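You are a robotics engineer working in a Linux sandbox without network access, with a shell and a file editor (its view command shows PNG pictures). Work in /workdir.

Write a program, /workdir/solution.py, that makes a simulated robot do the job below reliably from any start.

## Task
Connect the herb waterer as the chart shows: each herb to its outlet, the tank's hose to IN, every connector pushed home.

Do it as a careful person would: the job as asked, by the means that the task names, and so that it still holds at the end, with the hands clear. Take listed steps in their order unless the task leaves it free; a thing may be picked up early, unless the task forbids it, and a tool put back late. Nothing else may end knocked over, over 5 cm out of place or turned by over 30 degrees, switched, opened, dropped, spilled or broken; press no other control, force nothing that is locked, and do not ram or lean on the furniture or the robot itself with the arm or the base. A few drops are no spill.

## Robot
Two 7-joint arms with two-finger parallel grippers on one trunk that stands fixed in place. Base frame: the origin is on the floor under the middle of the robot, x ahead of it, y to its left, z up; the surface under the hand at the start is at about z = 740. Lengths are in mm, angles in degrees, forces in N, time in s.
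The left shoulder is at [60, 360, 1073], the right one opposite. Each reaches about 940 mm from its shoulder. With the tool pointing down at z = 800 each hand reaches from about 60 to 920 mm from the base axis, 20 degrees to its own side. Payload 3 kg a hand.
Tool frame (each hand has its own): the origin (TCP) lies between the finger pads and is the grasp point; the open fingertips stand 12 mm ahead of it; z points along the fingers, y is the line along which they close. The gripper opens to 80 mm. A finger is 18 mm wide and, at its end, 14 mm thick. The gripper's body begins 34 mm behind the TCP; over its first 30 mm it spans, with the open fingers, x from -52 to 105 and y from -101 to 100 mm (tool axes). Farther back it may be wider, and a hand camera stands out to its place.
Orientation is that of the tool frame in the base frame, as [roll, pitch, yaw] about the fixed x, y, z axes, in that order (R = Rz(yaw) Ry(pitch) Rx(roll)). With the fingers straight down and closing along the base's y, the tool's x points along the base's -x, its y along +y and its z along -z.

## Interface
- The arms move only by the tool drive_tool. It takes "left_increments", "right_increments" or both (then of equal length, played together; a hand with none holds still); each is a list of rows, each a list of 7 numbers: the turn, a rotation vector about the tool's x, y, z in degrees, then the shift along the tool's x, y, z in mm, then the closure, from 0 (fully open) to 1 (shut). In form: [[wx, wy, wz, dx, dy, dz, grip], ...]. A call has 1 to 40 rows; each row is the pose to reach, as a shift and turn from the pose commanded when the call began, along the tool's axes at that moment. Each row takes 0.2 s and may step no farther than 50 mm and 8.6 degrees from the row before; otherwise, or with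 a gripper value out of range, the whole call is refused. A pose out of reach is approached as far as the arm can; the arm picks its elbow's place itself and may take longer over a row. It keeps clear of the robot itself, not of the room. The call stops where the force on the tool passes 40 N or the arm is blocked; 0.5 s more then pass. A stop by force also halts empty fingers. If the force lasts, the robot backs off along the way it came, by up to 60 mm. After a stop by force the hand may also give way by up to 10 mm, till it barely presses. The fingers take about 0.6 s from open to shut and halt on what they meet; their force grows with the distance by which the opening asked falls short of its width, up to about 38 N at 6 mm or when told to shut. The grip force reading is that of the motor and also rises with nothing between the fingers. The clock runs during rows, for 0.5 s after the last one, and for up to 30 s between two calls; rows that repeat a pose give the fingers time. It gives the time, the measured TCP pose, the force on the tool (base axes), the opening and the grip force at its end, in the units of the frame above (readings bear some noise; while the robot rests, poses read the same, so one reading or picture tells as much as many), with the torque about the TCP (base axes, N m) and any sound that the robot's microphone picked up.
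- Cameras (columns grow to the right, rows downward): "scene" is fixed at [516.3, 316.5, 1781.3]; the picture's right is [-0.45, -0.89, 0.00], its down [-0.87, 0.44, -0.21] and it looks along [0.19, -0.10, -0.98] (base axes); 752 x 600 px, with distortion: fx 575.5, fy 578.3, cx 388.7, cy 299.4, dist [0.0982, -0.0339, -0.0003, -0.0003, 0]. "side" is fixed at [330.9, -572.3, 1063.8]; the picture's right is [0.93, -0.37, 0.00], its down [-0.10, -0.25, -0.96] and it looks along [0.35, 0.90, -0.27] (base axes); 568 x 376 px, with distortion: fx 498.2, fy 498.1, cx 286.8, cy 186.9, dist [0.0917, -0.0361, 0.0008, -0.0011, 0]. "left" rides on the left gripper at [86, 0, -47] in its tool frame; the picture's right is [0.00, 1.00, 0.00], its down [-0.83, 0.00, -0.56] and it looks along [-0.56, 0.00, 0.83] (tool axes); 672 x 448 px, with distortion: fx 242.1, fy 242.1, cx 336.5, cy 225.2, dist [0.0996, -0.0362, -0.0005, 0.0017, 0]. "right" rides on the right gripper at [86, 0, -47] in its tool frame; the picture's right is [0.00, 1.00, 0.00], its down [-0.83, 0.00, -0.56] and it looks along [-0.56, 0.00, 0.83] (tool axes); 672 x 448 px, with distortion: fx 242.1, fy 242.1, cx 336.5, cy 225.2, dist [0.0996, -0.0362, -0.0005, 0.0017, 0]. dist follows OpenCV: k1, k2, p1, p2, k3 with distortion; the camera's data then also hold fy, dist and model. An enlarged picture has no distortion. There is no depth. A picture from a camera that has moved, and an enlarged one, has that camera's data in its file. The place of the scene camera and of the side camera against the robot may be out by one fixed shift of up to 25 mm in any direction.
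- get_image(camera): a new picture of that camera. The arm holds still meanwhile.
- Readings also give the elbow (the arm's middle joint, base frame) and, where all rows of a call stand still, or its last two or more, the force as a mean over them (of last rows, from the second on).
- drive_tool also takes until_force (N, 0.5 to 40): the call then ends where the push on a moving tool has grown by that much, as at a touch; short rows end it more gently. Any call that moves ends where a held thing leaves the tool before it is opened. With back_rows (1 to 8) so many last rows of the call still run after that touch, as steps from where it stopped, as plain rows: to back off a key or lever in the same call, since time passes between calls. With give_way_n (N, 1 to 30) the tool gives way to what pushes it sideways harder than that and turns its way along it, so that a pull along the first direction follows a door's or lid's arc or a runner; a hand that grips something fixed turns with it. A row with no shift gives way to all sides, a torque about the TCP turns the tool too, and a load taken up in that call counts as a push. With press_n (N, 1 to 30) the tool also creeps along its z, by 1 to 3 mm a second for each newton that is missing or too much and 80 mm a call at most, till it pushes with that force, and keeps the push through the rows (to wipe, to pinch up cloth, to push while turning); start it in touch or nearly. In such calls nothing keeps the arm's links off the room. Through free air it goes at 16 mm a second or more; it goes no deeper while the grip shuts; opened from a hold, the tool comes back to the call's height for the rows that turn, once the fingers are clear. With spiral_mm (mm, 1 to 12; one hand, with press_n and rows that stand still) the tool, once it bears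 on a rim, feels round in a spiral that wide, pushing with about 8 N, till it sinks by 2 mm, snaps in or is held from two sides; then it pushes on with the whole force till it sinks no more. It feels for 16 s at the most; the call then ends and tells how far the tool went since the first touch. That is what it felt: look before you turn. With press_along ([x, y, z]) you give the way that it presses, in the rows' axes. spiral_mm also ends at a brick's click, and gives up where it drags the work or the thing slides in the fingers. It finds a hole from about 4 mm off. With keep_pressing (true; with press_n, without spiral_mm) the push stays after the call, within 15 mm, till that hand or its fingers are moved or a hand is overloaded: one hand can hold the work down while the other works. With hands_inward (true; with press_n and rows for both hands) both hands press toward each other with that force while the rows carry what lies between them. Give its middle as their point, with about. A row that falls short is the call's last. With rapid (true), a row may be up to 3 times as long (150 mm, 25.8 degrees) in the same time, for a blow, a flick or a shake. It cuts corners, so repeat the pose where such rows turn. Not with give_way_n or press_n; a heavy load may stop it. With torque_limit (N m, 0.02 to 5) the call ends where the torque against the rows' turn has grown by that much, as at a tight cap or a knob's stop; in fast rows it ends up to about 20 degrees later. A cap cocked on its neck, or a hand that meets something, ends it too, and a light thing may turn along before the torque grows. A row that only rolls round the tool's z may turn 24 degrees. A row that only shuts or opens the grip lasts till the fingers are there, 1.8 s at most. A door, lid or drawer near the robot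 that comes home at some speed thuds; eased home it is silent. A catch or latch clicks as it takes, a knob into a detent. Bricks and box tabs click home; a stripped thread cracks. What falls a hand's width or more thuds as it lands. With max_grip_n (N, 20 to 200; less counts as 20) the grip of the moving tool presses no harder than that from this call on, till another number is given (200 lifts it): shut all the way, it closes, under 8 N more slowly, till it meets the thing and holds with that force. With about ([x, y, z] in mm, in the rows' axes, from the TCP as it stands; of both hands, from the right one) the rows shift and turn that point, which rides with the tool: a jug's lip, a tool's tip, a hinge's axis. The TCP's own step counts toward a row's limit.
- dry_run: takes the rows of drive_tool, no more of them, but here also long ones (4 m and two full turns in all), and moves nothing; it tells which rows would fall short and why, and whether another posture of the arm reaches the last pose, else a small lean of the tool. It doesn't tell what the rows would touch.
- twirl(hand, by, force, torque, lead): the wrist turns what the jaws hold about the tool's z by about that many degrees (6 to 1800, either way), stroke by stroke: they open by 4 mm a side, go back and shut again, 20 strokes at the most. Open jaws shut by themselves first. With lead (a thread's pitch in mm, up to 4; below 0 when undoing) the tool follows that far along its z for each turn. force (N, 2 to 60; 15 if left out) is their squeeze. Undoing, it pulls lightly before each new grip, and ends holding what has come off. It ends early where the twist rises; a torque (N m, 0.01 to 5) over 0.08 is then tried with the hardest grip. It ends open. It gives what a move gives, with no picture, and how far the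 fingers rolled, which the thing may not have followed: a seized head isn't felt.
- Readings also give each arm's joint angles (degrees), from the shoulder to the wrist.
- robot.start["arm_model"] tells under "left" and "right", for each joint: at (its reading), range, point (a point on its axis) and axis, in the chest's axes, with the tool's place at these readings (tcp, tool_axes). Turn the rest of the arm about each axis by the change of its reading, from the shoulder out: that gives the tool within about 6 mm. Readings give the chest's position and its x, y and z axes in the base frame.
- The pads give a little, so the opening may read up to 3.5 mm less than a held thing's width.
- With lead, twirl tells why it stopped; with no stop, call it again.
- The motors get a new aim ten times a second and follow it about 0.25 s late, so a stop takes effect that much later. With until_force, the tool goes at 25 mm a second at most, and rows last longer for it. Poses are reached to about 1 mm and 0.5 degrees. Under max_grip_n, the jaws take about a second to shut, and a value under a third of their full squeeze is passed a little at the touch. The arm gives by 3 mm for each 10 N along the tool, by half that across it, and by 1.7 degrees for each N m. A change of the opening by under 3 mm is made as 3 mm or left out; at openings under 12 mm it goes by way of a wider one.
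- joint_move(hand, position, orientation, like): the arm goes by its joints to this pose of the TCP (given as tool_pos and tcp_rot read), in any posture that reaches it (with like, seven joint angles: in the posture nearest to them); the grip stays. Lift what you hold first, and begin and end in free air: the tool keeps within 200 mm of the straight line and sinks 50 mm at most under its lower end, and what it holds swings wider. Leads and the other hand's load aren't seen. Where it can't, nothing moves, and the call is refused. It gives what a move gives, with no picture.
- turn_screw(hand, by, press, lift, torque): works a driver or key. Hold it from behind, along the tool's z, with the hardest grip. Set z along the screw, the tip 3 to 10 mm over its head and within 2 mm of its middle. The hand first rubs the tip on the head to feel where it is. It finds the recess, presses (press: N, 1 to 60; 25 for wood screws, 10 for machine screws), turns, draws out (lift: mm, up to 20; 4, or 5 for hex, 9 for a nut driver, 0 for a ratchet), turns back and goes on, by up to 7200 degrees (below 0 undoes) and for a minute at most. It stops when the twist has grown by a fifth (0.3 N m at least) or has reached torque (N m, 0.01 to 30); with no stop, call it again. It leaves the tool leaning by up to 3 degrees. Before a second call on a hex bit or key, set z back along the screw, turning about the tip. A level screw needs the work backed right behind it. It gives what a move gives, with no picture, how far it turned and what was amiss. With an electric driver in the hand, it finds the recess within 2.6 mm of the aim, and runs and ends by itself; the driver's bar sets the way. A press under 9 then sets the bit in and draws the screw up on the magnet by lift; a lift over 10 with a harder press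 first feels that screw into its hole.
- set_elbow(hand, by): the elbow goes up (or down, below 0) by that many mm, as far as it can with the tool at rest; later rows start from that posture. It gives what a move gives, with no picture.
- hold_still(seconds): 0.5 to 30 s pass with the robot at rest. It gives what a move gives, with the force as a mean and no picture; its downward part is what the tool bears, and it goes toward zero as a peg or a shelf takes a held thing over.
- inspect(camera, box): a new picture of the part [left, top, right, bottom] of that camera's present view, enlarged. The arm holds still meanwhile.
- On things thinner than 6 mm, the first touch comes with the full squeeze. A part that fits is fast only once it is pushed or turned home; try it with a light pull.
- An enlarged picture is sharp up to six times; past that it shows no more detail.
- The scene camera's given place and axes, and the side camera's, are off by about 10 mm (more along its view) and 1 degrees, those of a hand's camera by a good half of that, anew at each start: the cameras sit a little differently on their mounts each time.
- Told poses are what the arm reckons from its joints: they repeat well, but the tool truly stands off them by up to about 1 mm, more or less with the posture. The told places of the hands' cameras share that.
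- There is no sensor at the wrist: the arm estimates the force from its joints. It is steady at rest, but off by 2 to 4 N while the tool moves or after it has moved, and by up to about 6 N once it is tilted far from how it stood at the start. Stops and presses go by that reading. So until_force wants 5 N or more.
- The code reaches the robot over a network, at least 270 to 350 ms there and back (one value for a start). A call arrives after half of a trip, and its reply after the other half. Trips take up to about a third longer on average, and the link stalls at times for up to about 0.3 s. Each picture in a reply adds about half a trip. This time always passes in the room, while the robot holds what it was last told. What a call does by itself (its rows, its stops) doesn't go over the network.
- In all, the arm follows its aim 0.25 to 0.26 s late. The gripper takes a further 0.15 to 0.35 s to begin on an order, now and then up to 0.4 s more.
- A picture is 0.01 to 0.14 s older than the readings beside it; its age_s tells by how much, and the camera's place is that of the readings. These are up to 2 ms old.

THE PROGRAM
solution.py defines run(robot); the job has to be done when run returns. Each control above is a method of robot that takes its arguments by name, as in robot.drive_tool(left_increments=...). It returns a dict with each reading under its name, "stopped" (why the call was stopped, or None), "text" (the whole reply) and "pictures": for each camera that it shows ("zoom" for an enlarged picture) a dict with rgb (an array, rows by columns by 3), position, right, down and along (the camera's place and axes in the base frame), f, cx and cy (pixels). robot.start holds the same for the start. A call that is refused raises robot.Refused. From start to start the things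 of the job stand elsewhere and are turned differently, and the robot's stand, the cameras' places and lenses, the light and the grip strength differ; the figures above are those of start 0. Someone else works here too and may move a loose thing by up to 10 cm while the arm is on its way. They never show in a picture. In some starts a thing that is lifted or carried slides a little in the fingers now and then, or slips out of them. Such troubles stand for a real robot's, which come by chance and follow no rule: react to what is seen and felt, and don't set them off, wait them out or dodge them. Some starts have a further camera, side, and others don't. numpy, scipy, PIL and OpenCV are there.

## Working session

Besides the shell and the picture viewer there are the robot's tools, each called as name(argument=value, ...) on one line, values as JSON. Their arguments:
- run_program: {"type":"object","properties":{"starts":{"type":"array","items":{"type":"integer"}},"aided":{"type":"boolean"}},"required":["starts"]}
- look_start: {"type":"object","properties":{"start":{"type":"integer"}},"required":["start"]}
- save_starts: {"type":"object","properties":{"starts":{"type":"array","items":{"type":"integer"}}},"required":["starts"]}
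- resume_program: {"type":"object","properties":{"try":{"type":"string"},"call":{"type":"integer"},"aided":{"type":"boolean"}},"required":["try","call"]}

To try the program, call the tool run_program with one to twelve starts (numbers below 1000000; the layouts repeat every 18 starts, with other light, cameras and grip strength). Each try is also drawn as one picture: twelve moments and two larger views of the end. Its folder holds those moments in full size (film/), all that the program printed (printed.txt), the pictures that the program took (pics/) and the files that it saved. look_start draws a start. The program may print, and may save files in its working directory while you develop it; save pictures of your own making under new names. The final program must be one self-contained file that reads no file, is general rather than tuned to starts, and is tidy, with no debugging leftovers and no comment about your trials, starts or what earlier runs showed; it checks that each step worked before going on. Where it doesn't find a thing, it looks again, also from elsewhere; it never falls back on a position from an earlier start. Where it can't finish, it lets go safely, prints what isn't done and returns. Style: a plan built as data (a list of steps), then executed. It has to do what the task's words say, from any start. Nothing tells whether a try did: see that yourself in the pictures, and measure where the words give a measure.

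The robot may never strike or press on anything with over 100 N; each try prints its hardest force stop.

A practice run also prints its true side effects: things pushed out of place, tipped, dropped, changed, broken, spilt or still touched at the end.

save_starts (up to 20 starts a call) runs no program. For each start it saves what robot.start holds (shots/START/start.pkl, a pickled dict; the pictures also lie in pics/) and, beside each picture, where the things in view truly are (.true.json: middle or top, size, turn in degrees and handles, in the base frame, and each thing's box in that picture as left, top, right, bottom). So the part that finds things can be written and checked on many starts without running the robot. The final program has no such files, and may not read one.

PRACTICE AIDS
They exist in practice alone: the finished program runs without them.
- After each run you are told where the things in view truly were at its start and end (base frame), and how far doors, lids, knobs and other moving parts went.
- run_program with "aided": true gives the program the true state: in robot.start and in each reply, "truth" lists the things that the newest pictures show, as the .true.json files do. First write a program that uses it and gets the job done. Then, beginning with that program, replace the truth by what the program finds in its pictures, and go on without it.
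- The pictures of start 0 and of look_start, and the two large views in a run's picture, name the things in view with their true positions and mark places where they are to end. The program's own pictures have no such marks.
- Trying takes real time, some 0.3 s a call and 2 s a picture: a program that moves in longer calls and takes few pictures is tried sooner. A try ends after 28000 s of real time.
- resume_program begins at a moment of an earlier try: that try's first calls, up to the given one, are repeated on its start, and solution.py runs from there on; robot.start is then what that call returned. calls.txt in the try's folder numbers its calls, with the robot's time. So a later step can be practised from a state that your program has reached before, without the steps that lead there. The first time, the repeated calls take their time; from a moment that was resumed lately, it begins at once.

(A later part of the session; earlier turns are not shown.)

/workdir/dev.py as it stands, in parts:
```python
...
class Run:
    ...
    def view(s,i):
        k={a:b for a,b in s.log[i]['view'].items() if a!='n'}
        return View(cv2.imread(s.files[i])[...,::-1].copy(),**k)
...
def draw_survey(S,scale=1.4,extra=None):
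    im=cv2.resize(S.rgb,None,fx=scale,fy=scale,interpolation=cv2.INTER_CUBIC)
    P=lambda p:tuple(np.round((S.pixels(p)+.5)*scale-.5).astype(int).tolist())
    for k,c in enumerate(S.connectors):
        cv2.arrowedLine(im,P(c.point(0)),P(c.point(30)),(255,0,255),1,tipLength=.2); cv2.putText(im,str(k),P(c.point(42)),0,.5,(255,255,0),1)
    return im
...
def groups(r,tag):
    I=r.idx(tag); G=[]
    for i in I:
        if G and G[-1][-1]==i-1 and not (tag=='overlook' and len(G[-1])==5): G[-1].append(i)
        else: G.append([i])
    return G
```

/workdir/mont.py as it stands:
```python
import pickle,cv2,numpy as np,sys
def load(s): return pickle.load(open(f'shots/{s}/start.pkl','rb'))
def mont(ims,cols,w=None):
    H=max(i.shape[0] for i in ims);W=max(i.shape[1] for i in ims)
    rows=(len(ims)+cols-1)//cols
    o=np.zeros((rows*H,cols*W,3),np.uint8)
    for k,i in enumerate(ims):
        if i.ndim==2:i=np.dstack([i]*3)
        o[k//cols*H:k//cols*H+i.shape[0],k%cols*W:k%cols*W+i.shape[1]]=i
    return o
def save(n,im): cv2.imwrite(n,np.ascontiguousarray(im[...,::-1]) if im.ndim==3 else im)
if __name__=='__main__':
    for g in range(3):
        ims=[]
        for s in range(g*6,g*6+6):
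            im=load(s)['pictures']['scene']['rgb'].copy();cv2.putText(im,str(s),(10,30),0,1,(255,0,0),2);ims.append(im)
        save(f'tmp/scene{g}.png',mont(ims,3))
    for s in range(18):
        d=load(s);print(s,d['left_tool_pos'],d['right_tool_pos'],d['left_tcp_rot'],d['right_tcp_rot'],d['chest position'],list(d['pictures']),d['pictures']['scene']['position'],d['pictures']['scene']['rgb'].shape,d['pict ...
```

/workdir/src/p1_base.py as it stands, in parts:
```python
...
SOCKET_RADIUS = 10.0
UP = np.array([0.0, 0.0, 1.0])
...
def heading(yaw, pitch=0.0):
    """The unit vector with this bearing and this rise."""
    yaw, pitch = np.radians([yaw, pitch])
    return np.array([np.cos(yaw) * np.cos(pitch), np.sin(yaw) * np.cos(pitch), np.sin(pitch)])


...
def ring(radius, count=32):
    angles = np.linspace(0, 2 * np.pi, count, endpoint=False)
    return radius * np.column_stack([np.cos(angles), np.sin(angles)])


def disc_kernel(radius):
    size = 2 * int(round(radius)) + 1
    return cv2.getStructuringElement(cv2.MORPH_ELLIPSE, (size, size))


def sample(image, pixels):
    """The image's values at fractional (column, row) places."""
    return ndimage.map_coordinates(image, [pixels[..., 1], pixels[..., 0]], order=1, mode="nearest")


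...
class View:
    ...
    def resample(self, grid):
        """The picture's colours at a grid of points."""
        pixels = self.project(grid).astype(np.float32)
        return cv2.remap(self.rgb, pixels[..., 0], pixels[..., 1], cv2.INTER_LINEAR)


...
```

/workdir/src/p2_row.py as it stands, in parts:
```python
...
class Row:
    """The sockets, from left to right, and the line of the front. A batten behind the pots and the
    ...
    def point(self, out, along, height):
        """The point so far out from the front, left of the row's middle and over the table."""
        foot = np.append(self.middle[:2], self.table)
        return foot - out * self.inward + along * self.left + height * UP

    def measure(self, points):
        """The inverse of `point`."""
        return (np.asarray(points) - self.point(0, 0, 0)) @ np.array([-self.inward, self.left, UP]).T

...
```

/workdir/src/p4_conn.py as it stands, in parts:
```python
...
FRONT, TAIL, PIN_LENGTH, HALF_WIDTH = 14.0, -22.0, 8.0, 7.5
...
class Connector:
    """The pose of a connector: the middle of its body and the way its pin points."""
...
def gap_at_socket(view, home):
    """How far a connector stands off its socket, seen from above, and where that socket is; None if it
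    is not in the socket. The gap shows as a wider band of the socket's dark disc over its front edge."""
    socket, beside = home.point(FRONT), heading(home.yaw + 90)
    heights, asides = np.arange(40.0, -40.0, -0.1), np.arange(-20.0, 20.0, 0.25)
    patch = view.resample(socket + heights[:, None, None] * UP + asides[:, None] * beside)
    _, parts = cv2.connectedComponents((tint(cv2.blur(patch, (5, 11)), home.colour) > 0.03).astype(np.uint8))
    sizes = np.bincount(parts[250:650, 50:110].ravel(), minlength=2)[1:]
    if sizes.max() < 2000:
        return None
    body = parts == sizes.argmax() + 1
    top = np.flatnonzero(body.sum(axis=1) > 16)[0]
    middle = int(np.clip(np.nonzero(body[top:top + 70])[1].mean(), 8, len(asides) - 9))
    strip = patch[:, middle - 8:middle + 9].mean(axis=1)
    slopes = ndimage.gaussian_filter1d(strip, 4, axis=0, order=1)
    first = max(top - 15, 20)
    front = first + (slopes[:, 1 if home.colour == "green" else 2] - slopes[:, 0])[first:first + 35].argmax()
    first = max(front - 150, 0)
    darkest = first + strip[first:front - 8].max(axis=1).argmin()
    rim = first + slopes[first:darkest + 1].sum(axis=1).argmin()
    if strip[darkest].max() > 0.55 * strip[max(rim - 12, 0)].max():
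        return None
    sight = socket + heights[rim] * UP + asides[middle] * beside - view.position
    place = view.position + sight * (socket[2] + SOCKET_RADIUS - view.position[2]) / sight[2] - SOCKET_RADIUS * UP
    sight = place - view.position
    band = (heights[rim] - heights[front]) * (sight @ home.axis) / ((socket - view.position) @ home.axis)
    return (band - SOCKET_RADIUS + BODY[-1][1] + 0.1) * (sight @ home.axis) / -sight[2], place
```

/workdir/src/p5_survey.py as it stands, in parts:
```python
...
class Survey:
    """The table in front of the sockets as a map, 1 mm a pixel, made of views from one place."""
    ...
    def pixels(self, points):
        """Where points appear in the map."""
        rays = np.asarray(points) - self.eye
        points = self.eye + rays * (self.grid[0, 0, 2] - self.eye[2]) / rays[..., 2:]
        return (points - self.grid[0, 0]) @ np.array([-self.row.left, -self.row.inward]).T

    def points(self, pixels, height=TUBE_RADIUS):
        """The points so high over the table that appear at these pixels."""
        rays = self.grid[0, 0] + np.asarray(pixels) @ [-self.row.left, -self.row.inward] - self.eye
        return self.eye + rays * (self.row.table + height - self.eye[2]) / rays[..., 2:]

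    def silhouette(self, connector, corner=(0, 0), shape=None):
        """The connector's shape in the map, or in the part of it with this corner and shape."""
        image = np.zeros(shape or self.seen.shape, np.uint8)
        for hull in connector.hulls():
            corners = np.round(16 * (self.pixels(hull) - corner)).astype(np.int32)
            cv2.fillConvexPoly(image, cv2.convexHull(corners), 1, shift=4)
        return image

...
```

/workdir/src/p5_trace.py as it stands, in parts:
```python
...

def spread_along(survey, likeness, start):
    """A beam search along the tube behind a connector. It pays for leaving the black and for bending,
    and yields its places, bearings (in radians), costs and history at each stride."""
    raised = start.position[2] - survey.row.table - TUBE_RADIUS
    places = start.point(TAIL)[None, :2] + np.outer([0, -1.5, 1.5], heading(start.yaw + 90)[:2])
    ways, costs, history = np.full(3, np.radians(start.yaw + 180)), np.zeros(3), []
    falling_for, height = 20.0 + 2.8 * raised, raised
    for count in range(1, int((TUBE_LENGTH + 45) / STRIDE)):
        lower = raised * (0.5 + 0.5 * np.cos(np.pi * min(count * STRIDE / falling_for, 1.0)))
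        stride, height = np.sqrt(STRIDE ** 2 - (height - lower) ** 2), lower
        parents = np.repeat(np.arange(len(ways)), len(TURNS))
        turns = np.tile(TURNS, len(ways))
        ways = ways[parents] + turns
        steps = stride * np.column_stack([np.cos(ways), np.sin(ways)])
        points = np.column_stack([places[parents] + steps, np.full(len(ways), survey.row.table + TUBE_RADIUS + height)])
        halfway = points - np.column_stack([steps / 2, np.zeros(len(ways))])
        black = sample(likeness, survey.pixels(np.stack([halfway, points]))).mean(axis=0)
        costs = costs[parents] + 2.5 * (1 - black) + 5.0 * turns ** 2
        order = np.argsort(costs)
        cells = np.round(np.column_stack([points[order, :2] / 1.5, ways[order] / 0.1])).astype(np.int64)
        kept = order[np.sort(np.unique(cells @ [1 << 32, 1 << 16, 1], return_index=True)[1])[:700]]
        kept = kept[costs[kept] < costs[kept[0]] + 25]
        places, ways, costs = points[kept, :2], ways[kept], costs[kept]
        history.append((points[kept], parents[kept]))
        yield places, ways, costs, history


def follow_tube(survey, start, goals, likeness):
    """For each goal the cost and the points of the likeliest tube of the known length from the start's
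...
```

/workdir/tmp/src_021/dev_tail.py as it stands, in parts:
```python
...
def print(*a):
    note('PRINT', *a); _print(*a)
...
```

run_program(starts=[2])

```text
start 2: the program ran to its end; ended at 897 s after 502 calls; force stops 1, the hardest at 40 N; side effects: none; picture: runs/023_start2/film.png
truly, at the start (base frame, mm): black tube middle [428.0, 185.0, 743.0]; green connector middle [424.0, 482.0, 748.0], turned 169.0 degrees; green connector middle [433.0, -112.0, 748.0], turned 176.0 degrees; black tube middle [477.0, 204.0, 743.0]; green connector middle [477.0, 501.0, 748.0], turned 168.0 degrees; green connector middle [476.0, -92.0, 748.0], turned 175.0 degrees; black tube middle [526.0, 146.0, 743.0]; green connector middle [513.0, 442.0, 748.0], turned 158.0 degrees; green connector middle [540.0, -151.0, 748.0], turned 160.0 degrees; black tube middle [558.0, 305.0, 743.0]; green connector middle [572.0, 602.0, 748.0], turned 151.0 degrees; green connector middle [546.0, 9.0, 748.0], turned 172.0 degrees; black tube middle [593.0, 166.0, 743.0]; green connector middle [637.0, 456.0, 748.0], turned 133.0 degrees; green connector middle [593.0, -130.0, 748.0], turned 171.0 degrees; blue hose middle [612.0, -94.0, 745.0]
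truly, at the end (base frame, mm): black tube middle [517.0, 302.0, 754.0]; green connector middle [668.0, 346.0, 780.0], turned 22.0 degrees; green connector middle [668.0, 250.0, 780.0], turned 142.0 degrees; black tube middle [582.0, 207.0, 767.0]; green connector middle [667.0, 445.0, 779.0], turned -4.0 degrees; green connector middle [668.0, -35.0, 780.0], turned -111.0 degrees; black tube middle [545.0, 189.0, 761.0]; green connector middle [668.0, 136.0, 779.0], turned 23.0 degrees; green connector middle [668.0, 98.0, 780.0], turned -153.0 degrees; black tube middle [540.0, 51.0, 756.0]; green connector middle [668.0, 212.0, 780.0], turned -39.0 degrees; green connector middle [668.0, -135.0, 780.0], turned 180.0 degrees; black tube middle [551.0, 339.0, 758.0]; green connector middle [668.0, 546.0, 780.0], turned 77.0 degrees; green connector middle [668.0, 174.0, 780.0], turned 132.0 degrees; blue hose middle [584.0, -105.0, 752.0]
All connectors are home.
```

```bash
cd /workdir; cut -c1-200 runs/023_start2/events.txt | grep -v "close\|gripped\|held"
```

```text
[55 p29 t83] push back [0, 1, 2] [34.3 26.3 18.5] left [ 49.8 252.8  45.2] [ 0.5 33.2 -0.3] F[ 1.7 -0.7  0.7] o0.0
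[56 p29 t88] push 29.00 [] [-16.2  -0.7   2.4] 0.00 [-0.9 -1.4 -0.1] [-0.1  0.   0. ]
[64 p34 t94] moved [0, 1, 2] [12.  10.3  8.6  2.   1.9  1.8]
[67 p34 t104] push back [0, 1, 2] [22.2 16.   9.9] left [ 40.3 254.   44.4] [-0.3 32.9  0.3] F[1.7 0.5 0. ] o0.0
[68 p34 t109] push 29.00 [] [-4.8  1.   0.6] -0.30 [ 0.   0.7 -0.6] [-0.2 -0.   0.1]
[76 p39 t115] moved [0, 1, 2] [13.8 11.2  8.6  2.   1.9  1.7]
[79 p39 t125] push back [0, 1, 2] [7.5 4.1 0.8] left [ 27.9 255.7  44.3] [ 0.3 33.  -0.1] F[ 1.   0.3 -0.4] o0.0
[80 p39 t131] push 29.00 [] [ 1.6 -0.1 -0.7] -0.50 [-3.5 -1.2 -0.5] [0.1 0.1 0.1]
[88 p44 t138] moved [0, 1, 2] [9.4 6.  2.5 2.3 2.2 2.2]
[88 p44 t138] MOVE the tank's hose t 8 [ 55.1 -57.4   7.5] 87 [90, 90, 90, 90, 90] 11 280.00
[88 p44 t138] rake [ 39.8 -61.4  19.5] left
[100 p49 t163] MOVE the tank's hose t 8 [136.9 -59.1   7.5] 101 [90, 90, 90, 90, 90] 11 281.00
[120 p54 t211] push 30.00 ['heard: snap'] [ 0.6 -0.3  0.6] -0.45 [-2.1 -2.7  0.9] [ 0.  -0.1 -0. ]
[124 p55 t216] oldgap 0.35 new 0.36 [ 0.3 -0.3  0. ] home [667.1274136491621, 50.93960497042782, 780.0140034530081] 0.34
[124 p55 t216] gap 0.35 [0. 0. 0.]
[130 p60 t220] MOVE pot 3 to outlet 1 2 [255.5 292.5   7.5] 91 [90, 72, 72, 90, 90] 10 279.00
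[150 p65 t271] push 30.00 ['heard: snap'] [ 6.7 -0.  -0.4] -0.54 [-2.9  0.7 -1.3] [-0.3  0.1  0.1]
[158 p66 t286] oldgap -0.25 new None None home [667.7361105189132, 346.3023124399242, 780.0945237619629] 0.96
[158 p66 t286] gap -0.25 [0. 0. 0.]
[164 p71 t289] MOVE pot 3 to outlet 1 3 [ 244.4 -300.5    7.5] 277 [60, 60, 61, 90, 90] 9 281.00
[183 p76 t334] push 30.00 ['heard: snap'] [ 1.6  0.4 -0.1] -0.04 [-1.5  2.4  1.4] [-0.2 -0.   0. ]
[187 p77 t340] oldgap -0.50 new -0.47 [ 1.4 -0.   0. ] home [664.6999211270077, 249.848403833548, 780.8968492457428] 0.80
[187 p77 t340] gap -0.50 [0. 0. 0.]
[193 p82 t342] MOVE pot 4 to outlet 4 9 [ 202.8 -281.3    7.5] 268 [90, 90, 90, 90] 8 280.00
[212 p87 t388] push 30.00 ['heard: snap'] [ 8.6 -0.2 -1.2] -0.37 [-2.9 -0.5 -1.2] [-0.1  0.4  0.1]
[216 p88 t394] oldgap -0.12 new 13.61 [14.1 -0.8  0. ] home [666.494489675094, -34.56014944985699, 781.1756151781749] 0.28
[216 p88 t394] gap -0.12 [0. 0. 0.]
[222 p93 t397] MOVE pot 4 to outlet 4 6 [168.4 252.7   7.6] 94 [3, 3, 3, 90] 7 281.00
[222 p93 t397] relay 6 left 20.50 4.00 180.00 False [168.1 248.7  20.2] [145.  250.    7.5] 93.56
[242 p100 t434] MOVE pot 4 to outlet 4 6 [144.  252.8   7.5] 88 [4, 4, 4, 90] 7 281.00
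[261 p105 t479] push 30.00 ['heard: snap'] [ 4.8 -0.3 -1.3] -0.58 [ 0.4  0.7 -3.5] [-0.1 -0.   0.1]
[265 p106 t485] oldgap -0.00 new -0.02 [-0.7 -0.2  0. ] home [666.5866638271108, 136.11232539873407, 780.8494282814966] 0.32
[265 p106 t485] gap -0.00 [0. 0. 0.]
[271 p111 t488] MOVE pot 2 to outlet 5 7 [ 105.6 -463.4    7.5] 302 [22, 22, 90] 6 280.00
[291 p116 t533] push 30.00 ['heard: snap'] [-0.3  0.4  0.6] -0.78 [-4.3 -1.5 -0.4] [-0.  -0.4  0.1]
[295 p117 t539] oldgap -0.00 new 0.01 [ 0.5 -0.   0. ] home [667.3240206138281, 98.77845779827142, 780.1706341981546] 0.15
[295 p117 t539] gap -0.00 [0. 0. 0.]
[301 p122 t542] MOVE pot 2 to outlet 5 1 [225.4 196.8   7.5] 68 [55, 55, 90] 5 279.00
[320 p127 t588] push 30.00 ['heard: snap'] [ 2.1 -0.1 -0.2] -0.46 [ 0.2  1.1 -1.3] [-0.2  0.3  0.1]
[328 p128 t604] oldgap -0.25 new 12.83 [13.1 -0.8  0. ] home [665.609494352006, 445.9217726466005, 780.6479771252797] 0.07
[328 p128 t604] gap -0.25 [0. 0. 0.]
[334 p133 t607] MOVE pot 5 to outlet 2 4 [109.7 411.    7.5] 86 [90, 90] 4 281.00
[352 p138 t648] push 30.00 ['heard: snap'] [ 1.4 -0.  -0.8] -0.48 [-1.1 -0.1 -1.9] [0.  0.1 0.2]
[356 p139 t653] oldgap -0.13 new 13.83 [13.3 -0.2  0. ] home [666.5412096994845, 211.83422015433737, 780.8165394641636] 1.01
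[356 p139 t653] gap -0.13 [0. 0. 0.]
[362 p144 t656] MOVE pot 5 to outlet 2 10 [ 136.9 -293.8    7.5] 270 [62, 62] 3 281.00
[362 p144 t656] relay 10 right 20.50 4.00 180.00 False [ 136.9 -289.8   20.5] [ 175.  -290.     7.5] 269.64
[383 p151 t692] MOVE pot 5 to outlet 2 10 [ 169.2 -294.7    7.5] 287 [90, 90] 3 279.00
[402 p156 t734] push 30.00 ['heard: snap'] [-0.4 -0.1  0.5] -0.63 [-2.7 -0.8 -1.6] [-0.2  0.2 -0. ]
[406 p157 t740] oldgap -0.25 new -0.25 [-0.  0.  0.] home [667.9510079078661, -134.84308496519978, 780.9012550641951] 0.46
[406 p157 t740] gap -0.25 [0. 0. 0.]
[412 p162 t743] MOVE pot 1 to outlet 3 5 [ 124.1 -321.4    7.5] 276 [90] 2 281.00
[431 p167 t784] push 30.00 ['heard: snap'] [ 4.7 -0.2 -0.9] -0.36 [ 2.   0.3 -0.9] [-0.3  0.3  0.1]
[439 p168 t800] oldgap -0.13 new -0.26 [-0.4 -0.2  0. ] home [666.9684765410074, 174.10848655611662, 780.5421302959824] 1.01
[439 p168 t800] gap -0.13 [0. 0. 0.]
[445 p173 t803] MOVE pot 1 to outlet 3 0 [ 17.  317.4   7.5] 48 [90] 1 281.00
[445 p173 t803] rake [ 87.1 219.8  15.8] left
[457 p178 t824] MOVE pot 1 to outlet 3 0 [ 79.8 292.5   7.5] 26 [90] 1 281.00
[475 p183 t862] push 30.00 ['heard: snap'] [2.2 0.1 0.2] 0.21 [-1.8 -2.3 -0.1] [-0.   0.1  0.2]
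[479 p184 t867] oldgap -0.37 new None None home [665.3395033534151, 545.4312805434596, 780.3833982807549] 0.10
[479 p184 t867] gap -0.37 [0. 0. 0.]
[481 p185 t869] oldgap -0.37 new None None home [665.3395033534151, 545.4312805434596, 780.3833982807549] 0.10
[481 p185 t869] gap -0.37 [0. 0. 0.]
[483 p186 t872] oldgap 0.50 new 14.00 [14.4 -1.1  0. ] home [665.5525583125655, 445.62110798861755, 780.3218626068546] 0.10
[483 p186 t872] gap 0.50 [0. 0. 0.]
[485 p187 t874] oldgap -0.00 new None None home [665.6776056381746, 345.89129613159514, 779.9642546260344] 0.10
[485 p187 t874] gap -0.00 [0. 0. 0.]
[487 p188 t877] oldgap -0.13 new -0.11 [ 0.6 -1.   0. ] home [665.7126970389232, 250.14147712235007, 780.59308335063] 1.01
[487 p188 t877] gap -0.13 [0. 0. 0.]
[489 p189 t879] oldgap -0.00 new 13.76 [13.8 -0.9  0. ] home [666.4556534494563, 212.1701833991267, 780.5180088316189] 1.01
[489 p189 t879] gap -0.00 [0. 0. 0.]
[491 p190 t881] oldgap -0.25 new -0.51 [-0.7 -0.7  0. ] home [666.9684765410074, 174.10848655611662, 780.5421302959824] 1.01
[491 p190 t881] gap -0.25 [0. 0. 0.]
[493 p191 t884] oldgap 0.25 new -0.51 [-0.5 -0.7  0. ] home [667.7218352968086, 136.19644718092724, 780.4402179483828] 1.01
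[493 p191 t884] gap 0.25 [0. 0. 0.]
[495 p192 t886] oldgap -0.25 new -0.52 [-1.2 -0.7  0. ] home [668.3849164021226, 98.36832919197349, 780.363266061081] 1.01
[495 p192 t886] gap -0.25 [0. 0. 0.]
[497 p193 t888] oldgap 0.13 new 0.18 [-2.3 -0.7  0. ] home [669.2696421417061, 50.48133200497749, 780.3179417831702] 1.01
[497 p193 t888] gap 0.13 [0. 0. 0.]
[499 p194 t890] oldgap -0.25 new 13.46 [12.3 -0.4  0. ] home [667.1506776545941, -34.86674407239792, 781.0099090017368] 0.46
[499 p194 t890] gap -0.25 [0. 0. 0.]
[501 p195 t893] oldgap -0.25 new -0.29 [-1.7 -0.5  0. ] home [667.9510079078661, -134.84308496519978, 780.9012550641951] 0.46
[501 p195 t893] gap -0.25 [0. 0. 0.]
[501 p195 t893] PRINT All connectors are home.
```

View /workdir/runs/023_start2/film.png

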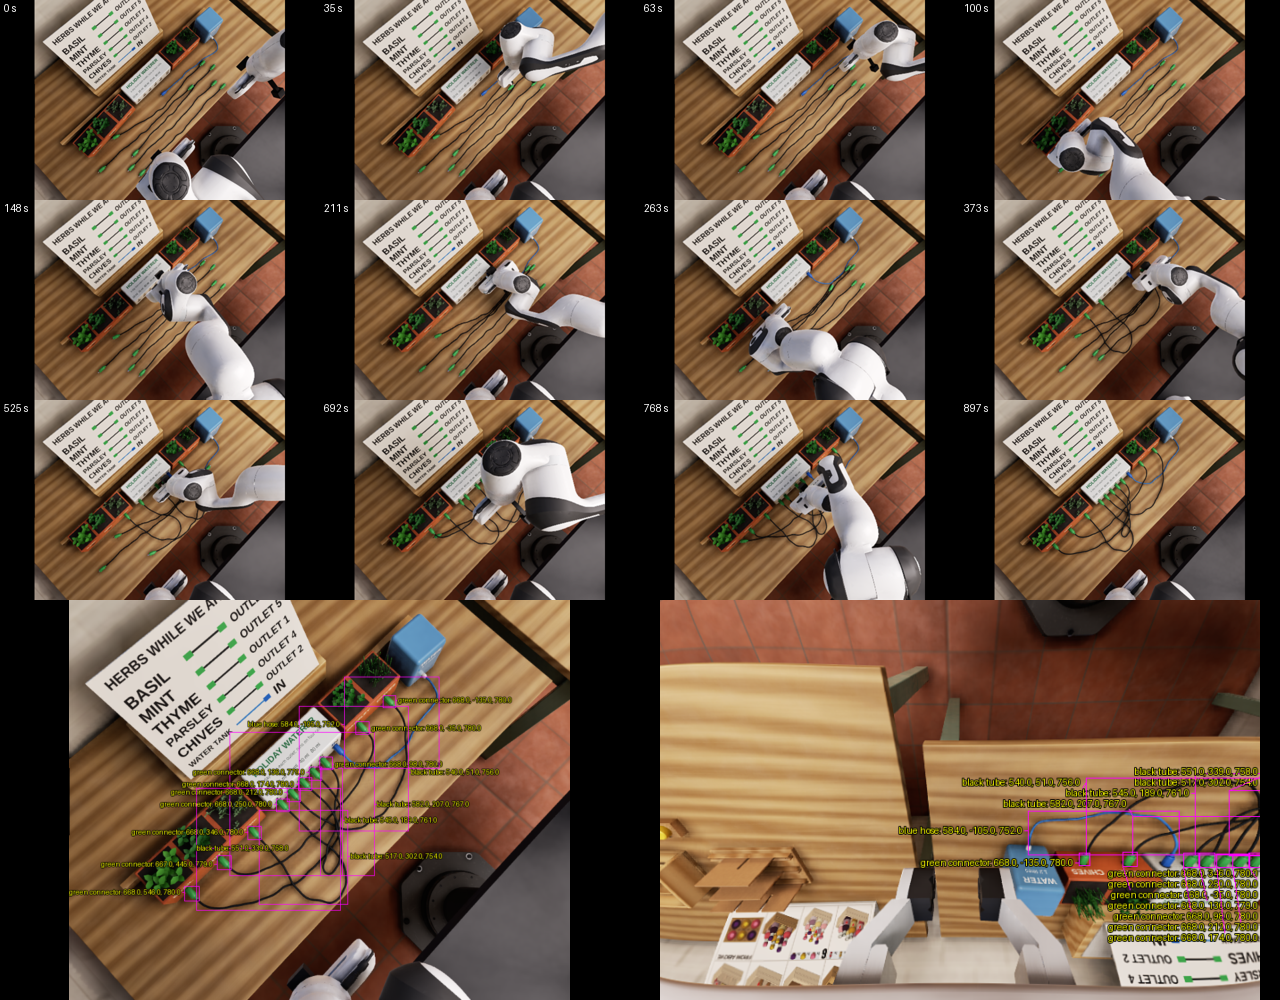

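```bash
cd /workdir && cat sv.py; python sv.py 023_start2 1.3 7 8 9
```

```text
from dev import *
# usage: sv.py run step indices...
r=Run(sys.argv[1]);row=Row(r.notes['sockets']);I=r.idx('overlook');ims=[]
g=plane_grid(row.point(-40,540,3),-row.left,-row.inward,1100,370,float(sys.argv[2]))
for k in (map(int,sys.argv[3:]) if sys.argv[3:] else range(len(I)//5)):
    im=mosaic([r.view(i) for i in I[5*k:5*k+5]],g)[0];cv2.putText(im,str(k),(5,im.shape[0]-8),0,.7,(255,255,0),2);ims.append(im)
save('tmp/a.png',mont(ims,1 if float(sys.argv[2])<1 else 2))
```

View /workdir/tmp/a.png

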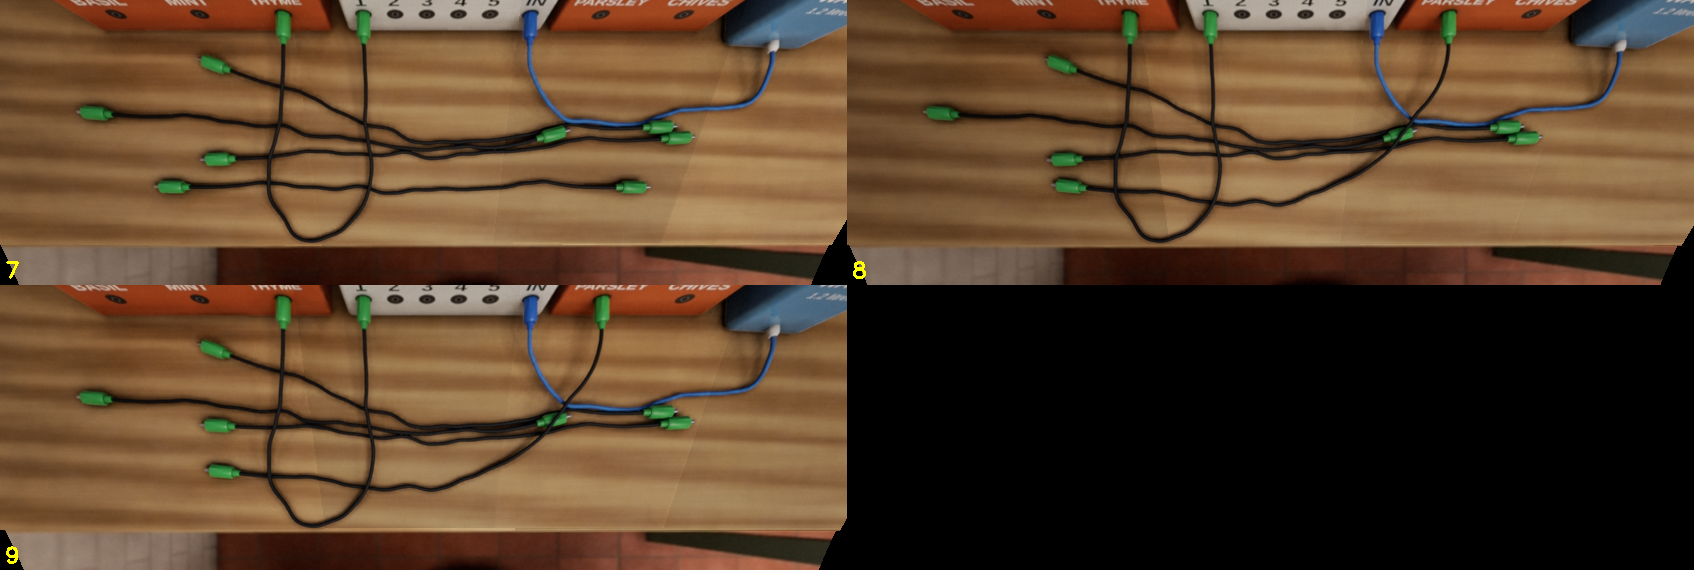

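```bash
cd /workdir && mkdir -p keep && cp -r runs/023_start2 keep/ && cat >> dev.py <<'EOF'
BOXES=[[0,1,2],[3,4,5,6,7,8],[9,10]]
PAIRS=[(0,5),(1,7),(2,3),(9,6),(10,4)]
def state(r,k):
    """survey k of a run: views,row,plugged"""
    G=groups(r,'overlook')[k]; views=[r.view(i) for i in G]
    e=r.log[min(G[-1]+1,len(r.log)-1)]; e0=r.log[G[0]]
    row=Row(e['sockets'].copy()) if e['tag']!='overlook' else Row(e0['sockets'].copy())
    pl={}
    for s,c in e0['plugged'].items():
        yaw=Row(row.sockets[next(b for b in BOXES if s in b)]).yaw
        pl[s]=Connector(c,row.sockets[s]-FRONT*heading(yaw),yaw)
    return views,row,pl
def open_ends(S,pl):
    return [pl[a] for p in PAIRS for a,b in (p,p[::-1]) if a in pl and b not in pl]+[c for c in S.connectors if c.colour=='green']
EOF
cat > t1.py <<'EOF'
from dev import *
r=Run('023_start2')
views,row,pl=state(r,8)
t=time.time(); S=Survey(views,row,pl.values()); print('survey',time.time()-t)
ends=open_ends(S,pl)
for k,e in enumerate(ends): print(k,row.measure(e.position),round(e.yaw))
lk=S.middles.copy()
for c in S.connectors: lk=np.maximum(lk,np.float32(0.6)*cv2.dilate(S.silhouette(c),disc_kernel(2)))
im=draw_survey(S,1.5)
t=time.time()
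for a,s in enumerate(ends):
    res=follow_tube(S,s,ends,lk); print(a,np.array([c for c,_ in res]),[0 if p is None else len(p)*5 for _,p in res])
    if a==0:
        for j,(c,p) in enumerate(res):
            if p is not None: cv2.polylines(im,[np.round((S.pixels(p)+.5)*1.5-.5).astype(np.int32)],False,[(255,0,0),(0,255,255),(255,255,0),(255,255,255)][j%4],1)
print('trace',time.time()-t)
save('tmp/a.png',np.vstack([im,cv2.cvtColor(cv2.resize((lk*255).astype(np.uint8),im.shape[1::-1]),cv2.COLOR_GRAY2RGB)]))
EOF
python t1.py
```

```text
survey 1.5248215198516846
0 [  14.3 -224.6   40.4] 0
1 [167.7 253.5   7.6] 94
2 [202.  248.3   7.5] 84
3 [ 126.6 -315.     7.5] 273
4 [108.1 412.1   7.5] 86
5 [ 45.5 258.8   7.5] 70
6 [ 140.5 -337.7    7.5] 272
7 [ 136.  -177.4    7.6] 278
0 [90.  29.1 90.  90.  90.  25.  90.  90. ] [0, 525, 0, 0, 0, 550, 0, 0]
1 [56.2 90.  90.  32.3 90.  90.  23.  90. ] [535, 0, 0, 540, 0, 0, 550, 0]
2 [47.  90.  90.  30.3 90.  90.  35.2 90. ] [550, 0, 0, 555, 0, 0, 565, 0]
3 [90.  41.5 90.  90.  90.  22.2 90.  90. ] [0, 530, 0, 0, 0, 550, 0, 0]
4 [90.  90.  90.  90.  90.  90.  90.  21.4] [0, 0, 0, 0, 0, 0, 0, 550]
5 [42.2 90.  90.  22.2 90.  90.  43.2 90. ] [545, 0, 0, 550, 0, 0, 575, 0]
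6 [90.  22.6 90.  90.  90.  42.  90.  90. ] [0, 550, 0, 0, 0, 570, 0, 0]
7 [90. 90. 90. 90. 21. 90. 90. 90.] [0, 0, 0, 0, 550, 0, 0, 0]
trace 1.6826238632202148
```

View /workdir/tmp/a.png

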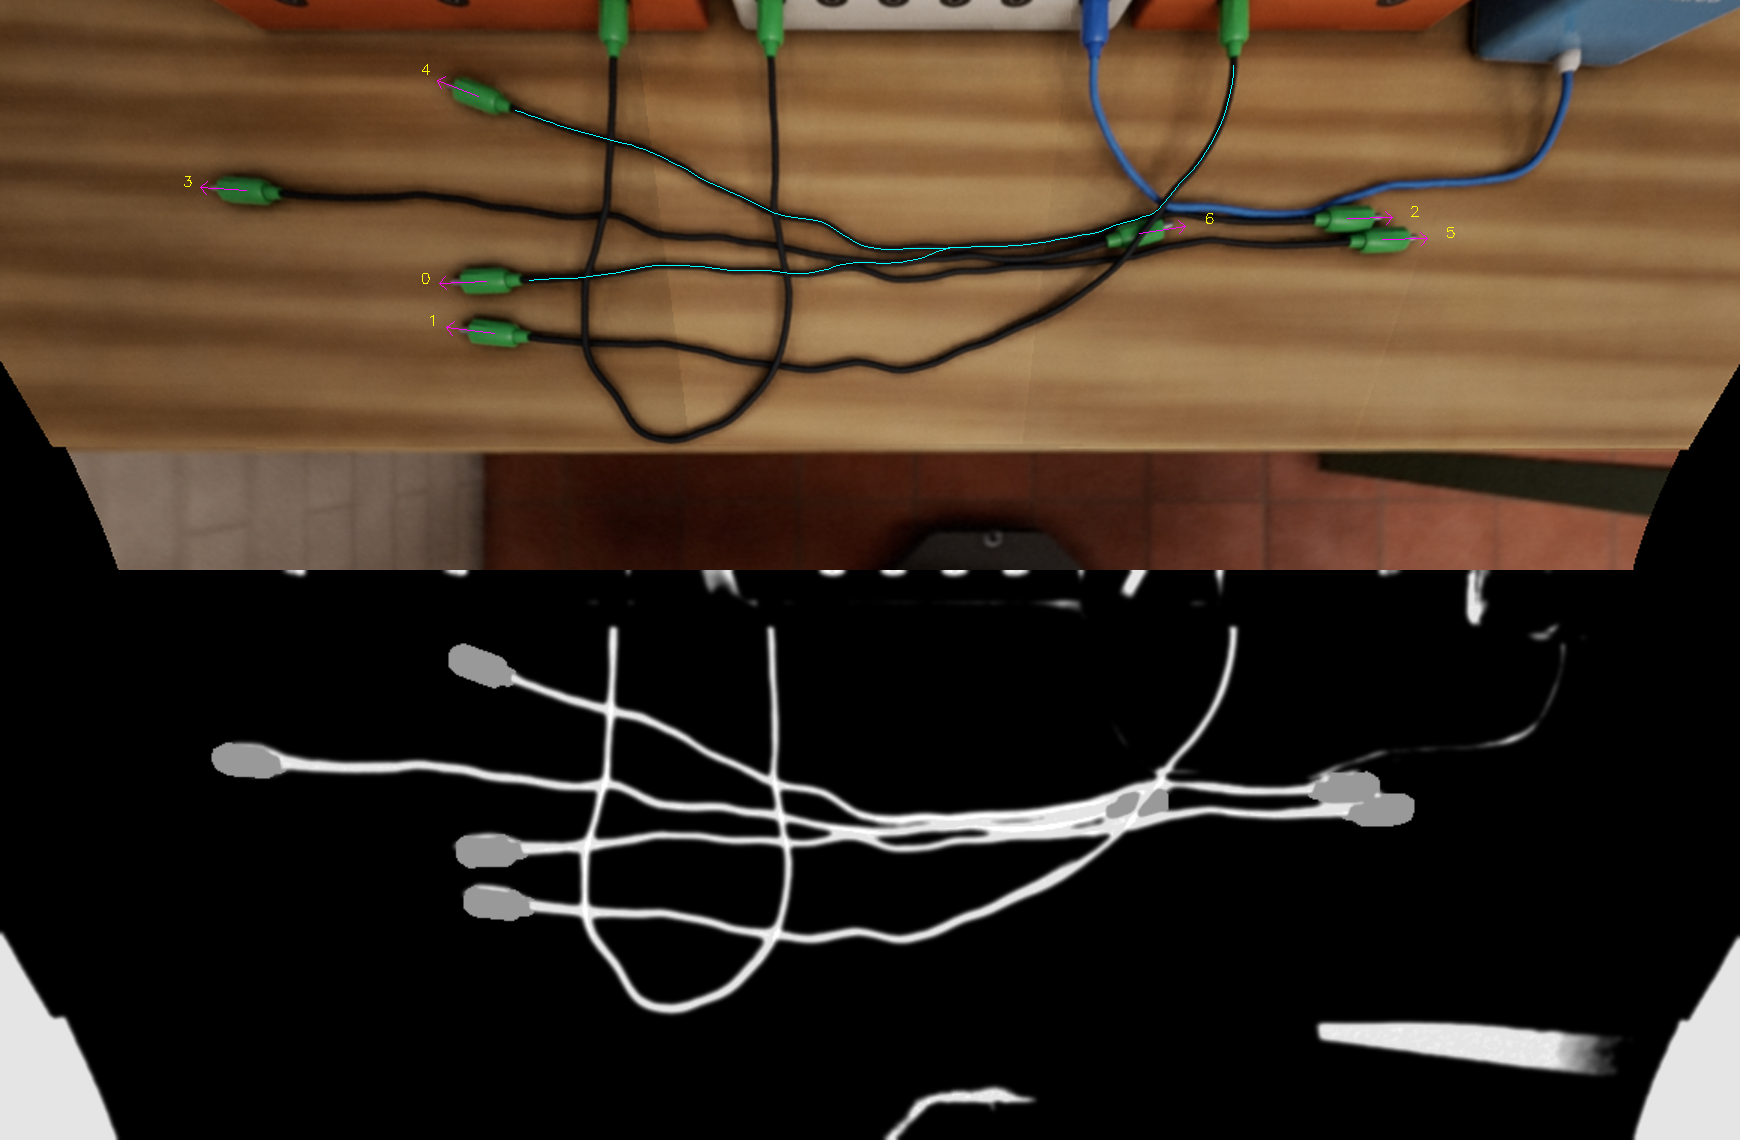

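```bash
cd /workdir && cat > t2.py <<'EOF'
from dev import *
r=Run('023_start2')
L=[l for l in open(r.d+'/events.txt') if 'oldgap' in l]
ims=[]
for l in L:
    p=int(re.search(r' p(\d+) ',l).group(1))-1
    pos=np.array(eval(re.search(r'home (\[.*\])',l).group(1))); yaw=float(l.split()[-1])
    v=r.view(p); home=Connector('blue' if abs(pos[1]-51)<5 else 'green',pos,yaw)
    socket, beside = home.point(FRONT), heading(home.yaw + 90)
    heights, asides = np.arange(40.0, -40.0, -0.25), np.arange(-20.0, 20.0, 0.25)
    patch = v.resample(socket + heights[:, None, None] * UP + asides[:, None] * beside).copy()
    g=gap_at_socket(v,home)
    cv2.putText(patch,'%d %s'%(p,'None' if g is None else '%.1f'%g[0]),(2,310),0,.5,(255,255,0),1)
    ims.append(patch)
save('tmp/a.png',mont(ims,11))
EOF
python t2.py
```

```text
(no output)
```

View /workdir/tmp/a.png

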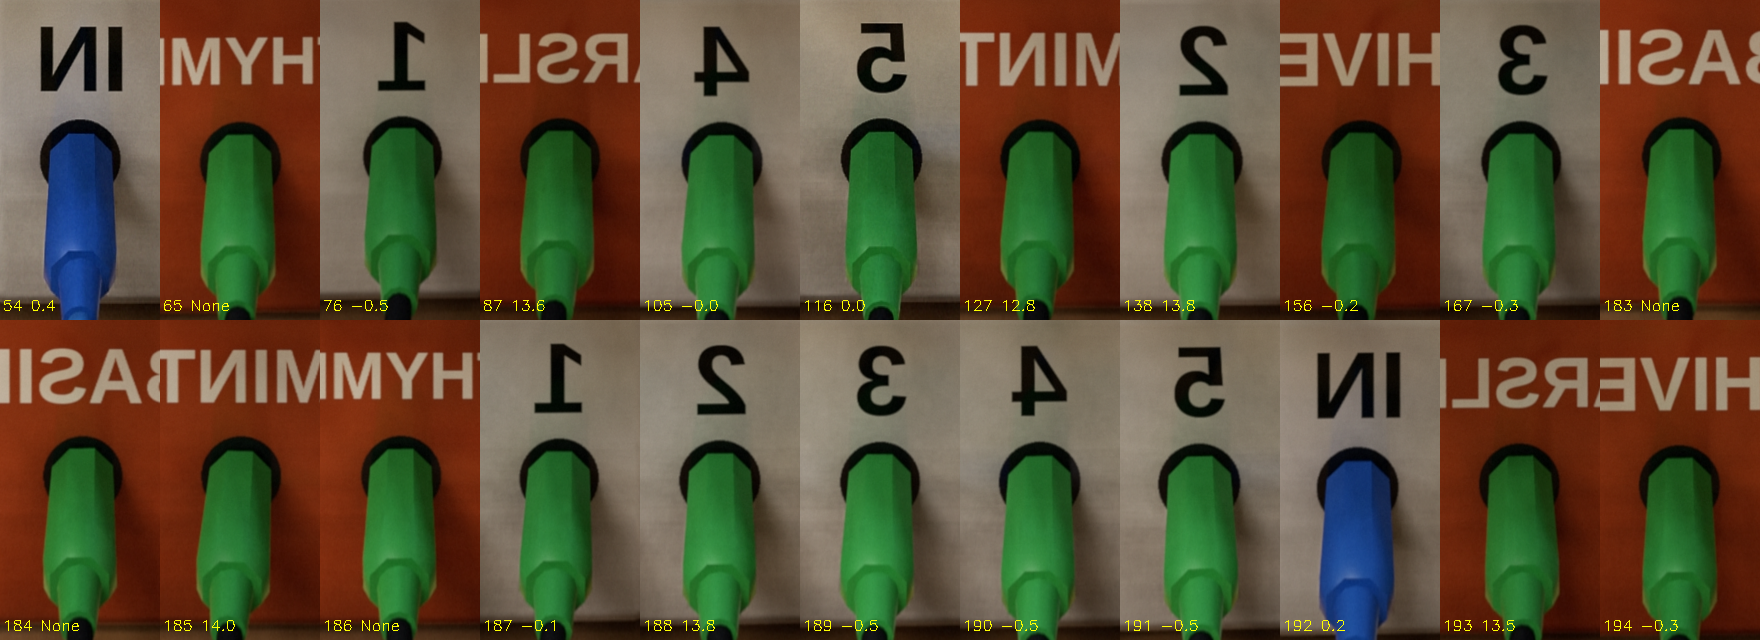

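```bash
cd /workdir && python - <<'EOF'
p='src/p4_conn.py'; s=open(p).read()
a=s.index("    first = max(front - 150, 0)\n"); b=s.index("    sight = socket + heights[rim] * UP")
s=s[:a]+"""    arc = ring(1.0, 36)[20:35] / [0.25, 0.1]
    centres = np.stack(np.meshgrid(middle + np.arange(-12, 13, 2), front + np.arange(-40, 90, 2)), -1).reshape(-1, 1, 2)
    inner, outer = (sample(cv2.blur(patch.max(axis=2), (3, 7)).astype(np.float32), centres + radius * arc).mean(axis=1)
                    for radius in (SOCKET_RADIUS - 1, SOCKET_RADIUS + 1))
    disc = (outer - inner).argmax()
    if inner[disc] > 0.55 * outer[disc]:
        return None
    first = max(centres[disc, 0, 1] - int(10 * SOCKET_RADIUS) - 12, 0)
    rim = first + slopes[first:first + 25].sum(axis=1).argmin()
"""+s[b:]
open(p,'w').write(s)
p='src/p5_trace.py'; s=open(p).read()
a=s.index("        order = np.argsort(costs)\n"); b=s.index("        places, ways, costs = points[kept")
s=s[:a]+"""        kept = thin_out(points, ways, costs)
"""+s[b:]
s=s.replace('''def spread_along(''','''def thin_out(points, ways, costs):
    """The states of a search to go on with: the cheapest, but not so many from one place that a
    bundle of tubes could crowd out the branches that leave it."""
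    def cells(states, size, angle):
        return np.round(np.column_stack([points[states, :2] / size, ways[states] / angle])).astype(np.int64) @ [1 << 32, 1 << 16, 1]

    order = np.argsort(costs)
    order = order[costs[order] < costs[order[0]] + 25]
    order = order[np.sort(np.unique(cells(order, 1.5, 0.1), return_index=True)[1])]
    regions = cells(order, 8.0, 0.5)
    grouped = np.argsort(regions, kind="stable")
    ranks = np.empty(len(order))
    ranks[grouped] = np.arange(len(order)) - np.searchsorted(regions[grouped], regions[grouped])
    return order[np.argsort(costs[order] + 0.7 * ranks)[:700]]


def spread_along(''')
open(p,'w').write(s)
EOF
python t2.py; python t1.py
```

```text
survey 1.6959738731384277
0 [  14.3 -224.6   40.4] 0
1 [167.7 253.5   7.6] 94
2 [202.  248.3   7.5] 84
3 [ 126.6 -315.     7.5] 273
4 [108.1 412.1   7.5] 86
5 [ 45.5 258.8   7.5] 70
6 [ 140.5 -337.7    7.5] 272
7 [ 136.  -177.4    7.6] 278
0 [90.  27.7 30.9 90.  90.  25.  90.  46.2] [0, 535, 555, 0, 0, 550, 0, 590]
1 [49.4 90.  90.  27.2 90.  90.  23.  90. ] [550, 0, 0, 555, 0, 0, 550, 0]
2 [50.9 90.  90.  30.9 50.9 90.  35.3 45.1] [550, 0, 0, 560, 570, 0, 565, 535]
3 [90.  27.8 31.2 90.  90.  22.2 90.  90. ] [0, 560, 560, 0, 0, 550, 0, 0]
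4 [90.  90.  90.  90.  90.  90.  90.  21.4] [0, 0, 0, 0, 0, 0, 0, 550]
5 [39.  90.  90.  22.2 90.  90.  43.  90. ] [550, 0, 0, 550, 0, 0, 575, 0]
6 [90.  22.6 35.4 90.  90.  43.7 90.  90. ] [0, 550, 565, 0, 0, 575, 0, 0]
7 [90. 90. 90. 90. 21. 90. 90. 90.] [0, 0, 0, 0, 550, 0, 0, 0]
trace 2.2144453525543213
```

```bash
cd /workdir && cat > t3.py <<'EOF'
from dev import *
r=Run('023_start2')
L=[l for l in open(r.d+'/events.txt') if 'oldgap' in l]
out=[]
for l in L:
    p=int(re.search(r' p(\d+) ',l).group(1))-1
    pos=np.array(eval(re.search(r'home (\[.*\])',l).group(1))); yaw=float(l.split()[-1])
    v=r.view(p); res=[]
    for d in ([0,0,0],[5,0,0],[-8,0,0],[10,4,0],[0,-6,0]):
        home=Connector('blue' if abs(pos[1]-51)<5 else 'green',pos+d,yaw)
        g=gap_at_socket(v,home); res.append('None' if g is None else '%5.2f (%4.1f %4.1f)'%(g[0],*(g[1]-pos-FRONT*home.axis)[:2]))
    print(p,l.split()[4],*res)
EOF
python t3.py
```

```text
54 0.35  0.36 ( 0.3 -0.3)  0.23 ( 0.2 -0.2)  0.33 ( 0.3 -0.1)  0.34 ( 0.2 -0.2)  0.24 ( 0.2 -0.3)
65 -0.25 -4.02 (-0.7 -0.5) -4.03 (-0.6 -0.7) -4.02 (-0.7 -0.6) -4.03 (-0.7 -0.6) -4.03 (-0.6 -0.5)
76 -0.50 -0.47 ( 1.4 -0.0) -0.47 ( 1.3  0.0) -0.54 ( 1.3  0.2) -0.47 ( 1.3  0.1) -0.47 ( 1.3 -0.0)
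87 -0.12 -0.11 ( 0.7 -0.5) -0.24 ( 0.6 -0.4) -0.28 ( 0.6 -0.4) -0.12 ( 0.7 -0.3) -0.23 ( 0.7 -0.5)
105 -0.00 -0.02 (-0.7 -0.2) -0.03 (-0.6 -0.1)  0.08 (-0.6 -0.1) -0.39 (-0.7 -0.3) -0.14 (-0.7 -0.2)
116 -0.00  0.01 ( 0.5 -0.0)  0.01 ( 0.5 -0.2)  0.09 ( 0.6 -0.1)  0.01 ( 0.6 -0.2)  0.13 ( 0.6 -0.0)
127 -0.25 -0.25 ( 0.3 -0.5) -0.25 ( 0.3 -0.6) -0.43 ( 0.2 -0.4) -0.37 ( 0.2 -0.8) -0.25 ( 0.3 -0.5)
138 -0.13 -0.26 (-0.4 -0.2) -0.27 (-0.5 -0.3) -0.18 (-0.5 -0.2) -0.39 (-0.4 -0.2) -0.13 (-0.4 -0.3)
156 -0.25 -0.25 (-0.0 -0.0) -0.25 (-0.0  0.1) -0.30 (-0.1  0.1) -0.26 (-0.1  0.2) -0.25 (-0.0 -0.0)
167 -0.13 -0.26 (-0.4 -0.2) -0.14 (-0.3 -0.2) -0.17 (-0.3 -0.3) -0.15 (-0.3 -0.4) -0.26 (-0.4 -0.2)
183 -0.37 -4.03 ( 1.0 -0.3) -4.03 ( 1.0 -0.2) -4.02 ( 0.9 -0.1) -4.02 ( 0.9 -0.4) -4.03 ( 1.0 -0.3)
184 -0.37 -3.86 ( 1.4 -0.0) -3.99 ( 1.3  0.1) -3.99 ( 1.3  0.1) -3.99 ( 1.3 -0.1) -3.99 ( 1.4 -0.0)
185 0.50  0.42 ( 1.3 -0.8) -4.07 ( 1.2 -0.9)  0.41 ( 1.3 -0.7)  0.50 ( 1.4 -0.8)  0.42 ( 1.2 -0.8)
186 -0.00 -3.93 ( 1.5 -0.3) -4.05 ( 1.4 -0.4) -4.05 ( 1.4 -0.4) -4.05 ( 1.4 -0.3) -3.93 ( 1.5 -0.3)
187 -0.13 -0.11 ( 0.6 -1.0) -0.12 ( 0.6 -0.9) -0.15 ( 0.6 -0.9) -0.13 ( 0.6 -0.9) -0.11 ( 0.6 -0.8)
188 -0.00 -0.50 (-0.1 -0.7) -0.50 (-0.1 -0.7) -0.03 (-0.1 -0.6) -0.73 (-0.0 -0.9) -0.50 (-0.1 -0.8)
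189 -0.25 -0.51 (-0.7 -0.7) -0.63 (-0.6 -0.7) -0.44 (-0.6 -0.8) -0.74 (-0.7 -0.7) -0.51 (-0.6 -0.7)
190 0.25 -0.51 (-0.5 -0.7) -0.63 (-0.6 -0.9) -0.31 (-0.6 -0.8) -0.74 (-0.5 -0.9) -0.38 (-0.5 -0.7)
191 -0.25 -0.52 (-1.2 -0.7) -0.40 (-1.1 -0.7) -0.32 (-1.2 -0.6) -0.63 (-1.2 -0.6) -0.40 (-1.2 -0.7)
192 0.13  0.18 (-2.3 -0.7)  0.16 (-2.3 -0.9)  0.16 (-2.3 -0.8)  0.14 (-2.3 -0.9)  0.06 (-2.4 -0.7)
193 -0.25 -0.28 (-1.1 -0.2) -0.28 (-1.2 -0.2) -0.20 (-1.1 -0.4) -0.29 (-1.1 -0.3) -0.28 (-1.1 -0.2)
194 -0.25 -0.29 (-1.7 -0.5) -0.17 (-1.7 -0.4) -0.20 (-1.7 -0.3) -0.18 (-1.7 -0.6) -0.16 (-1.6 -0.5)
```

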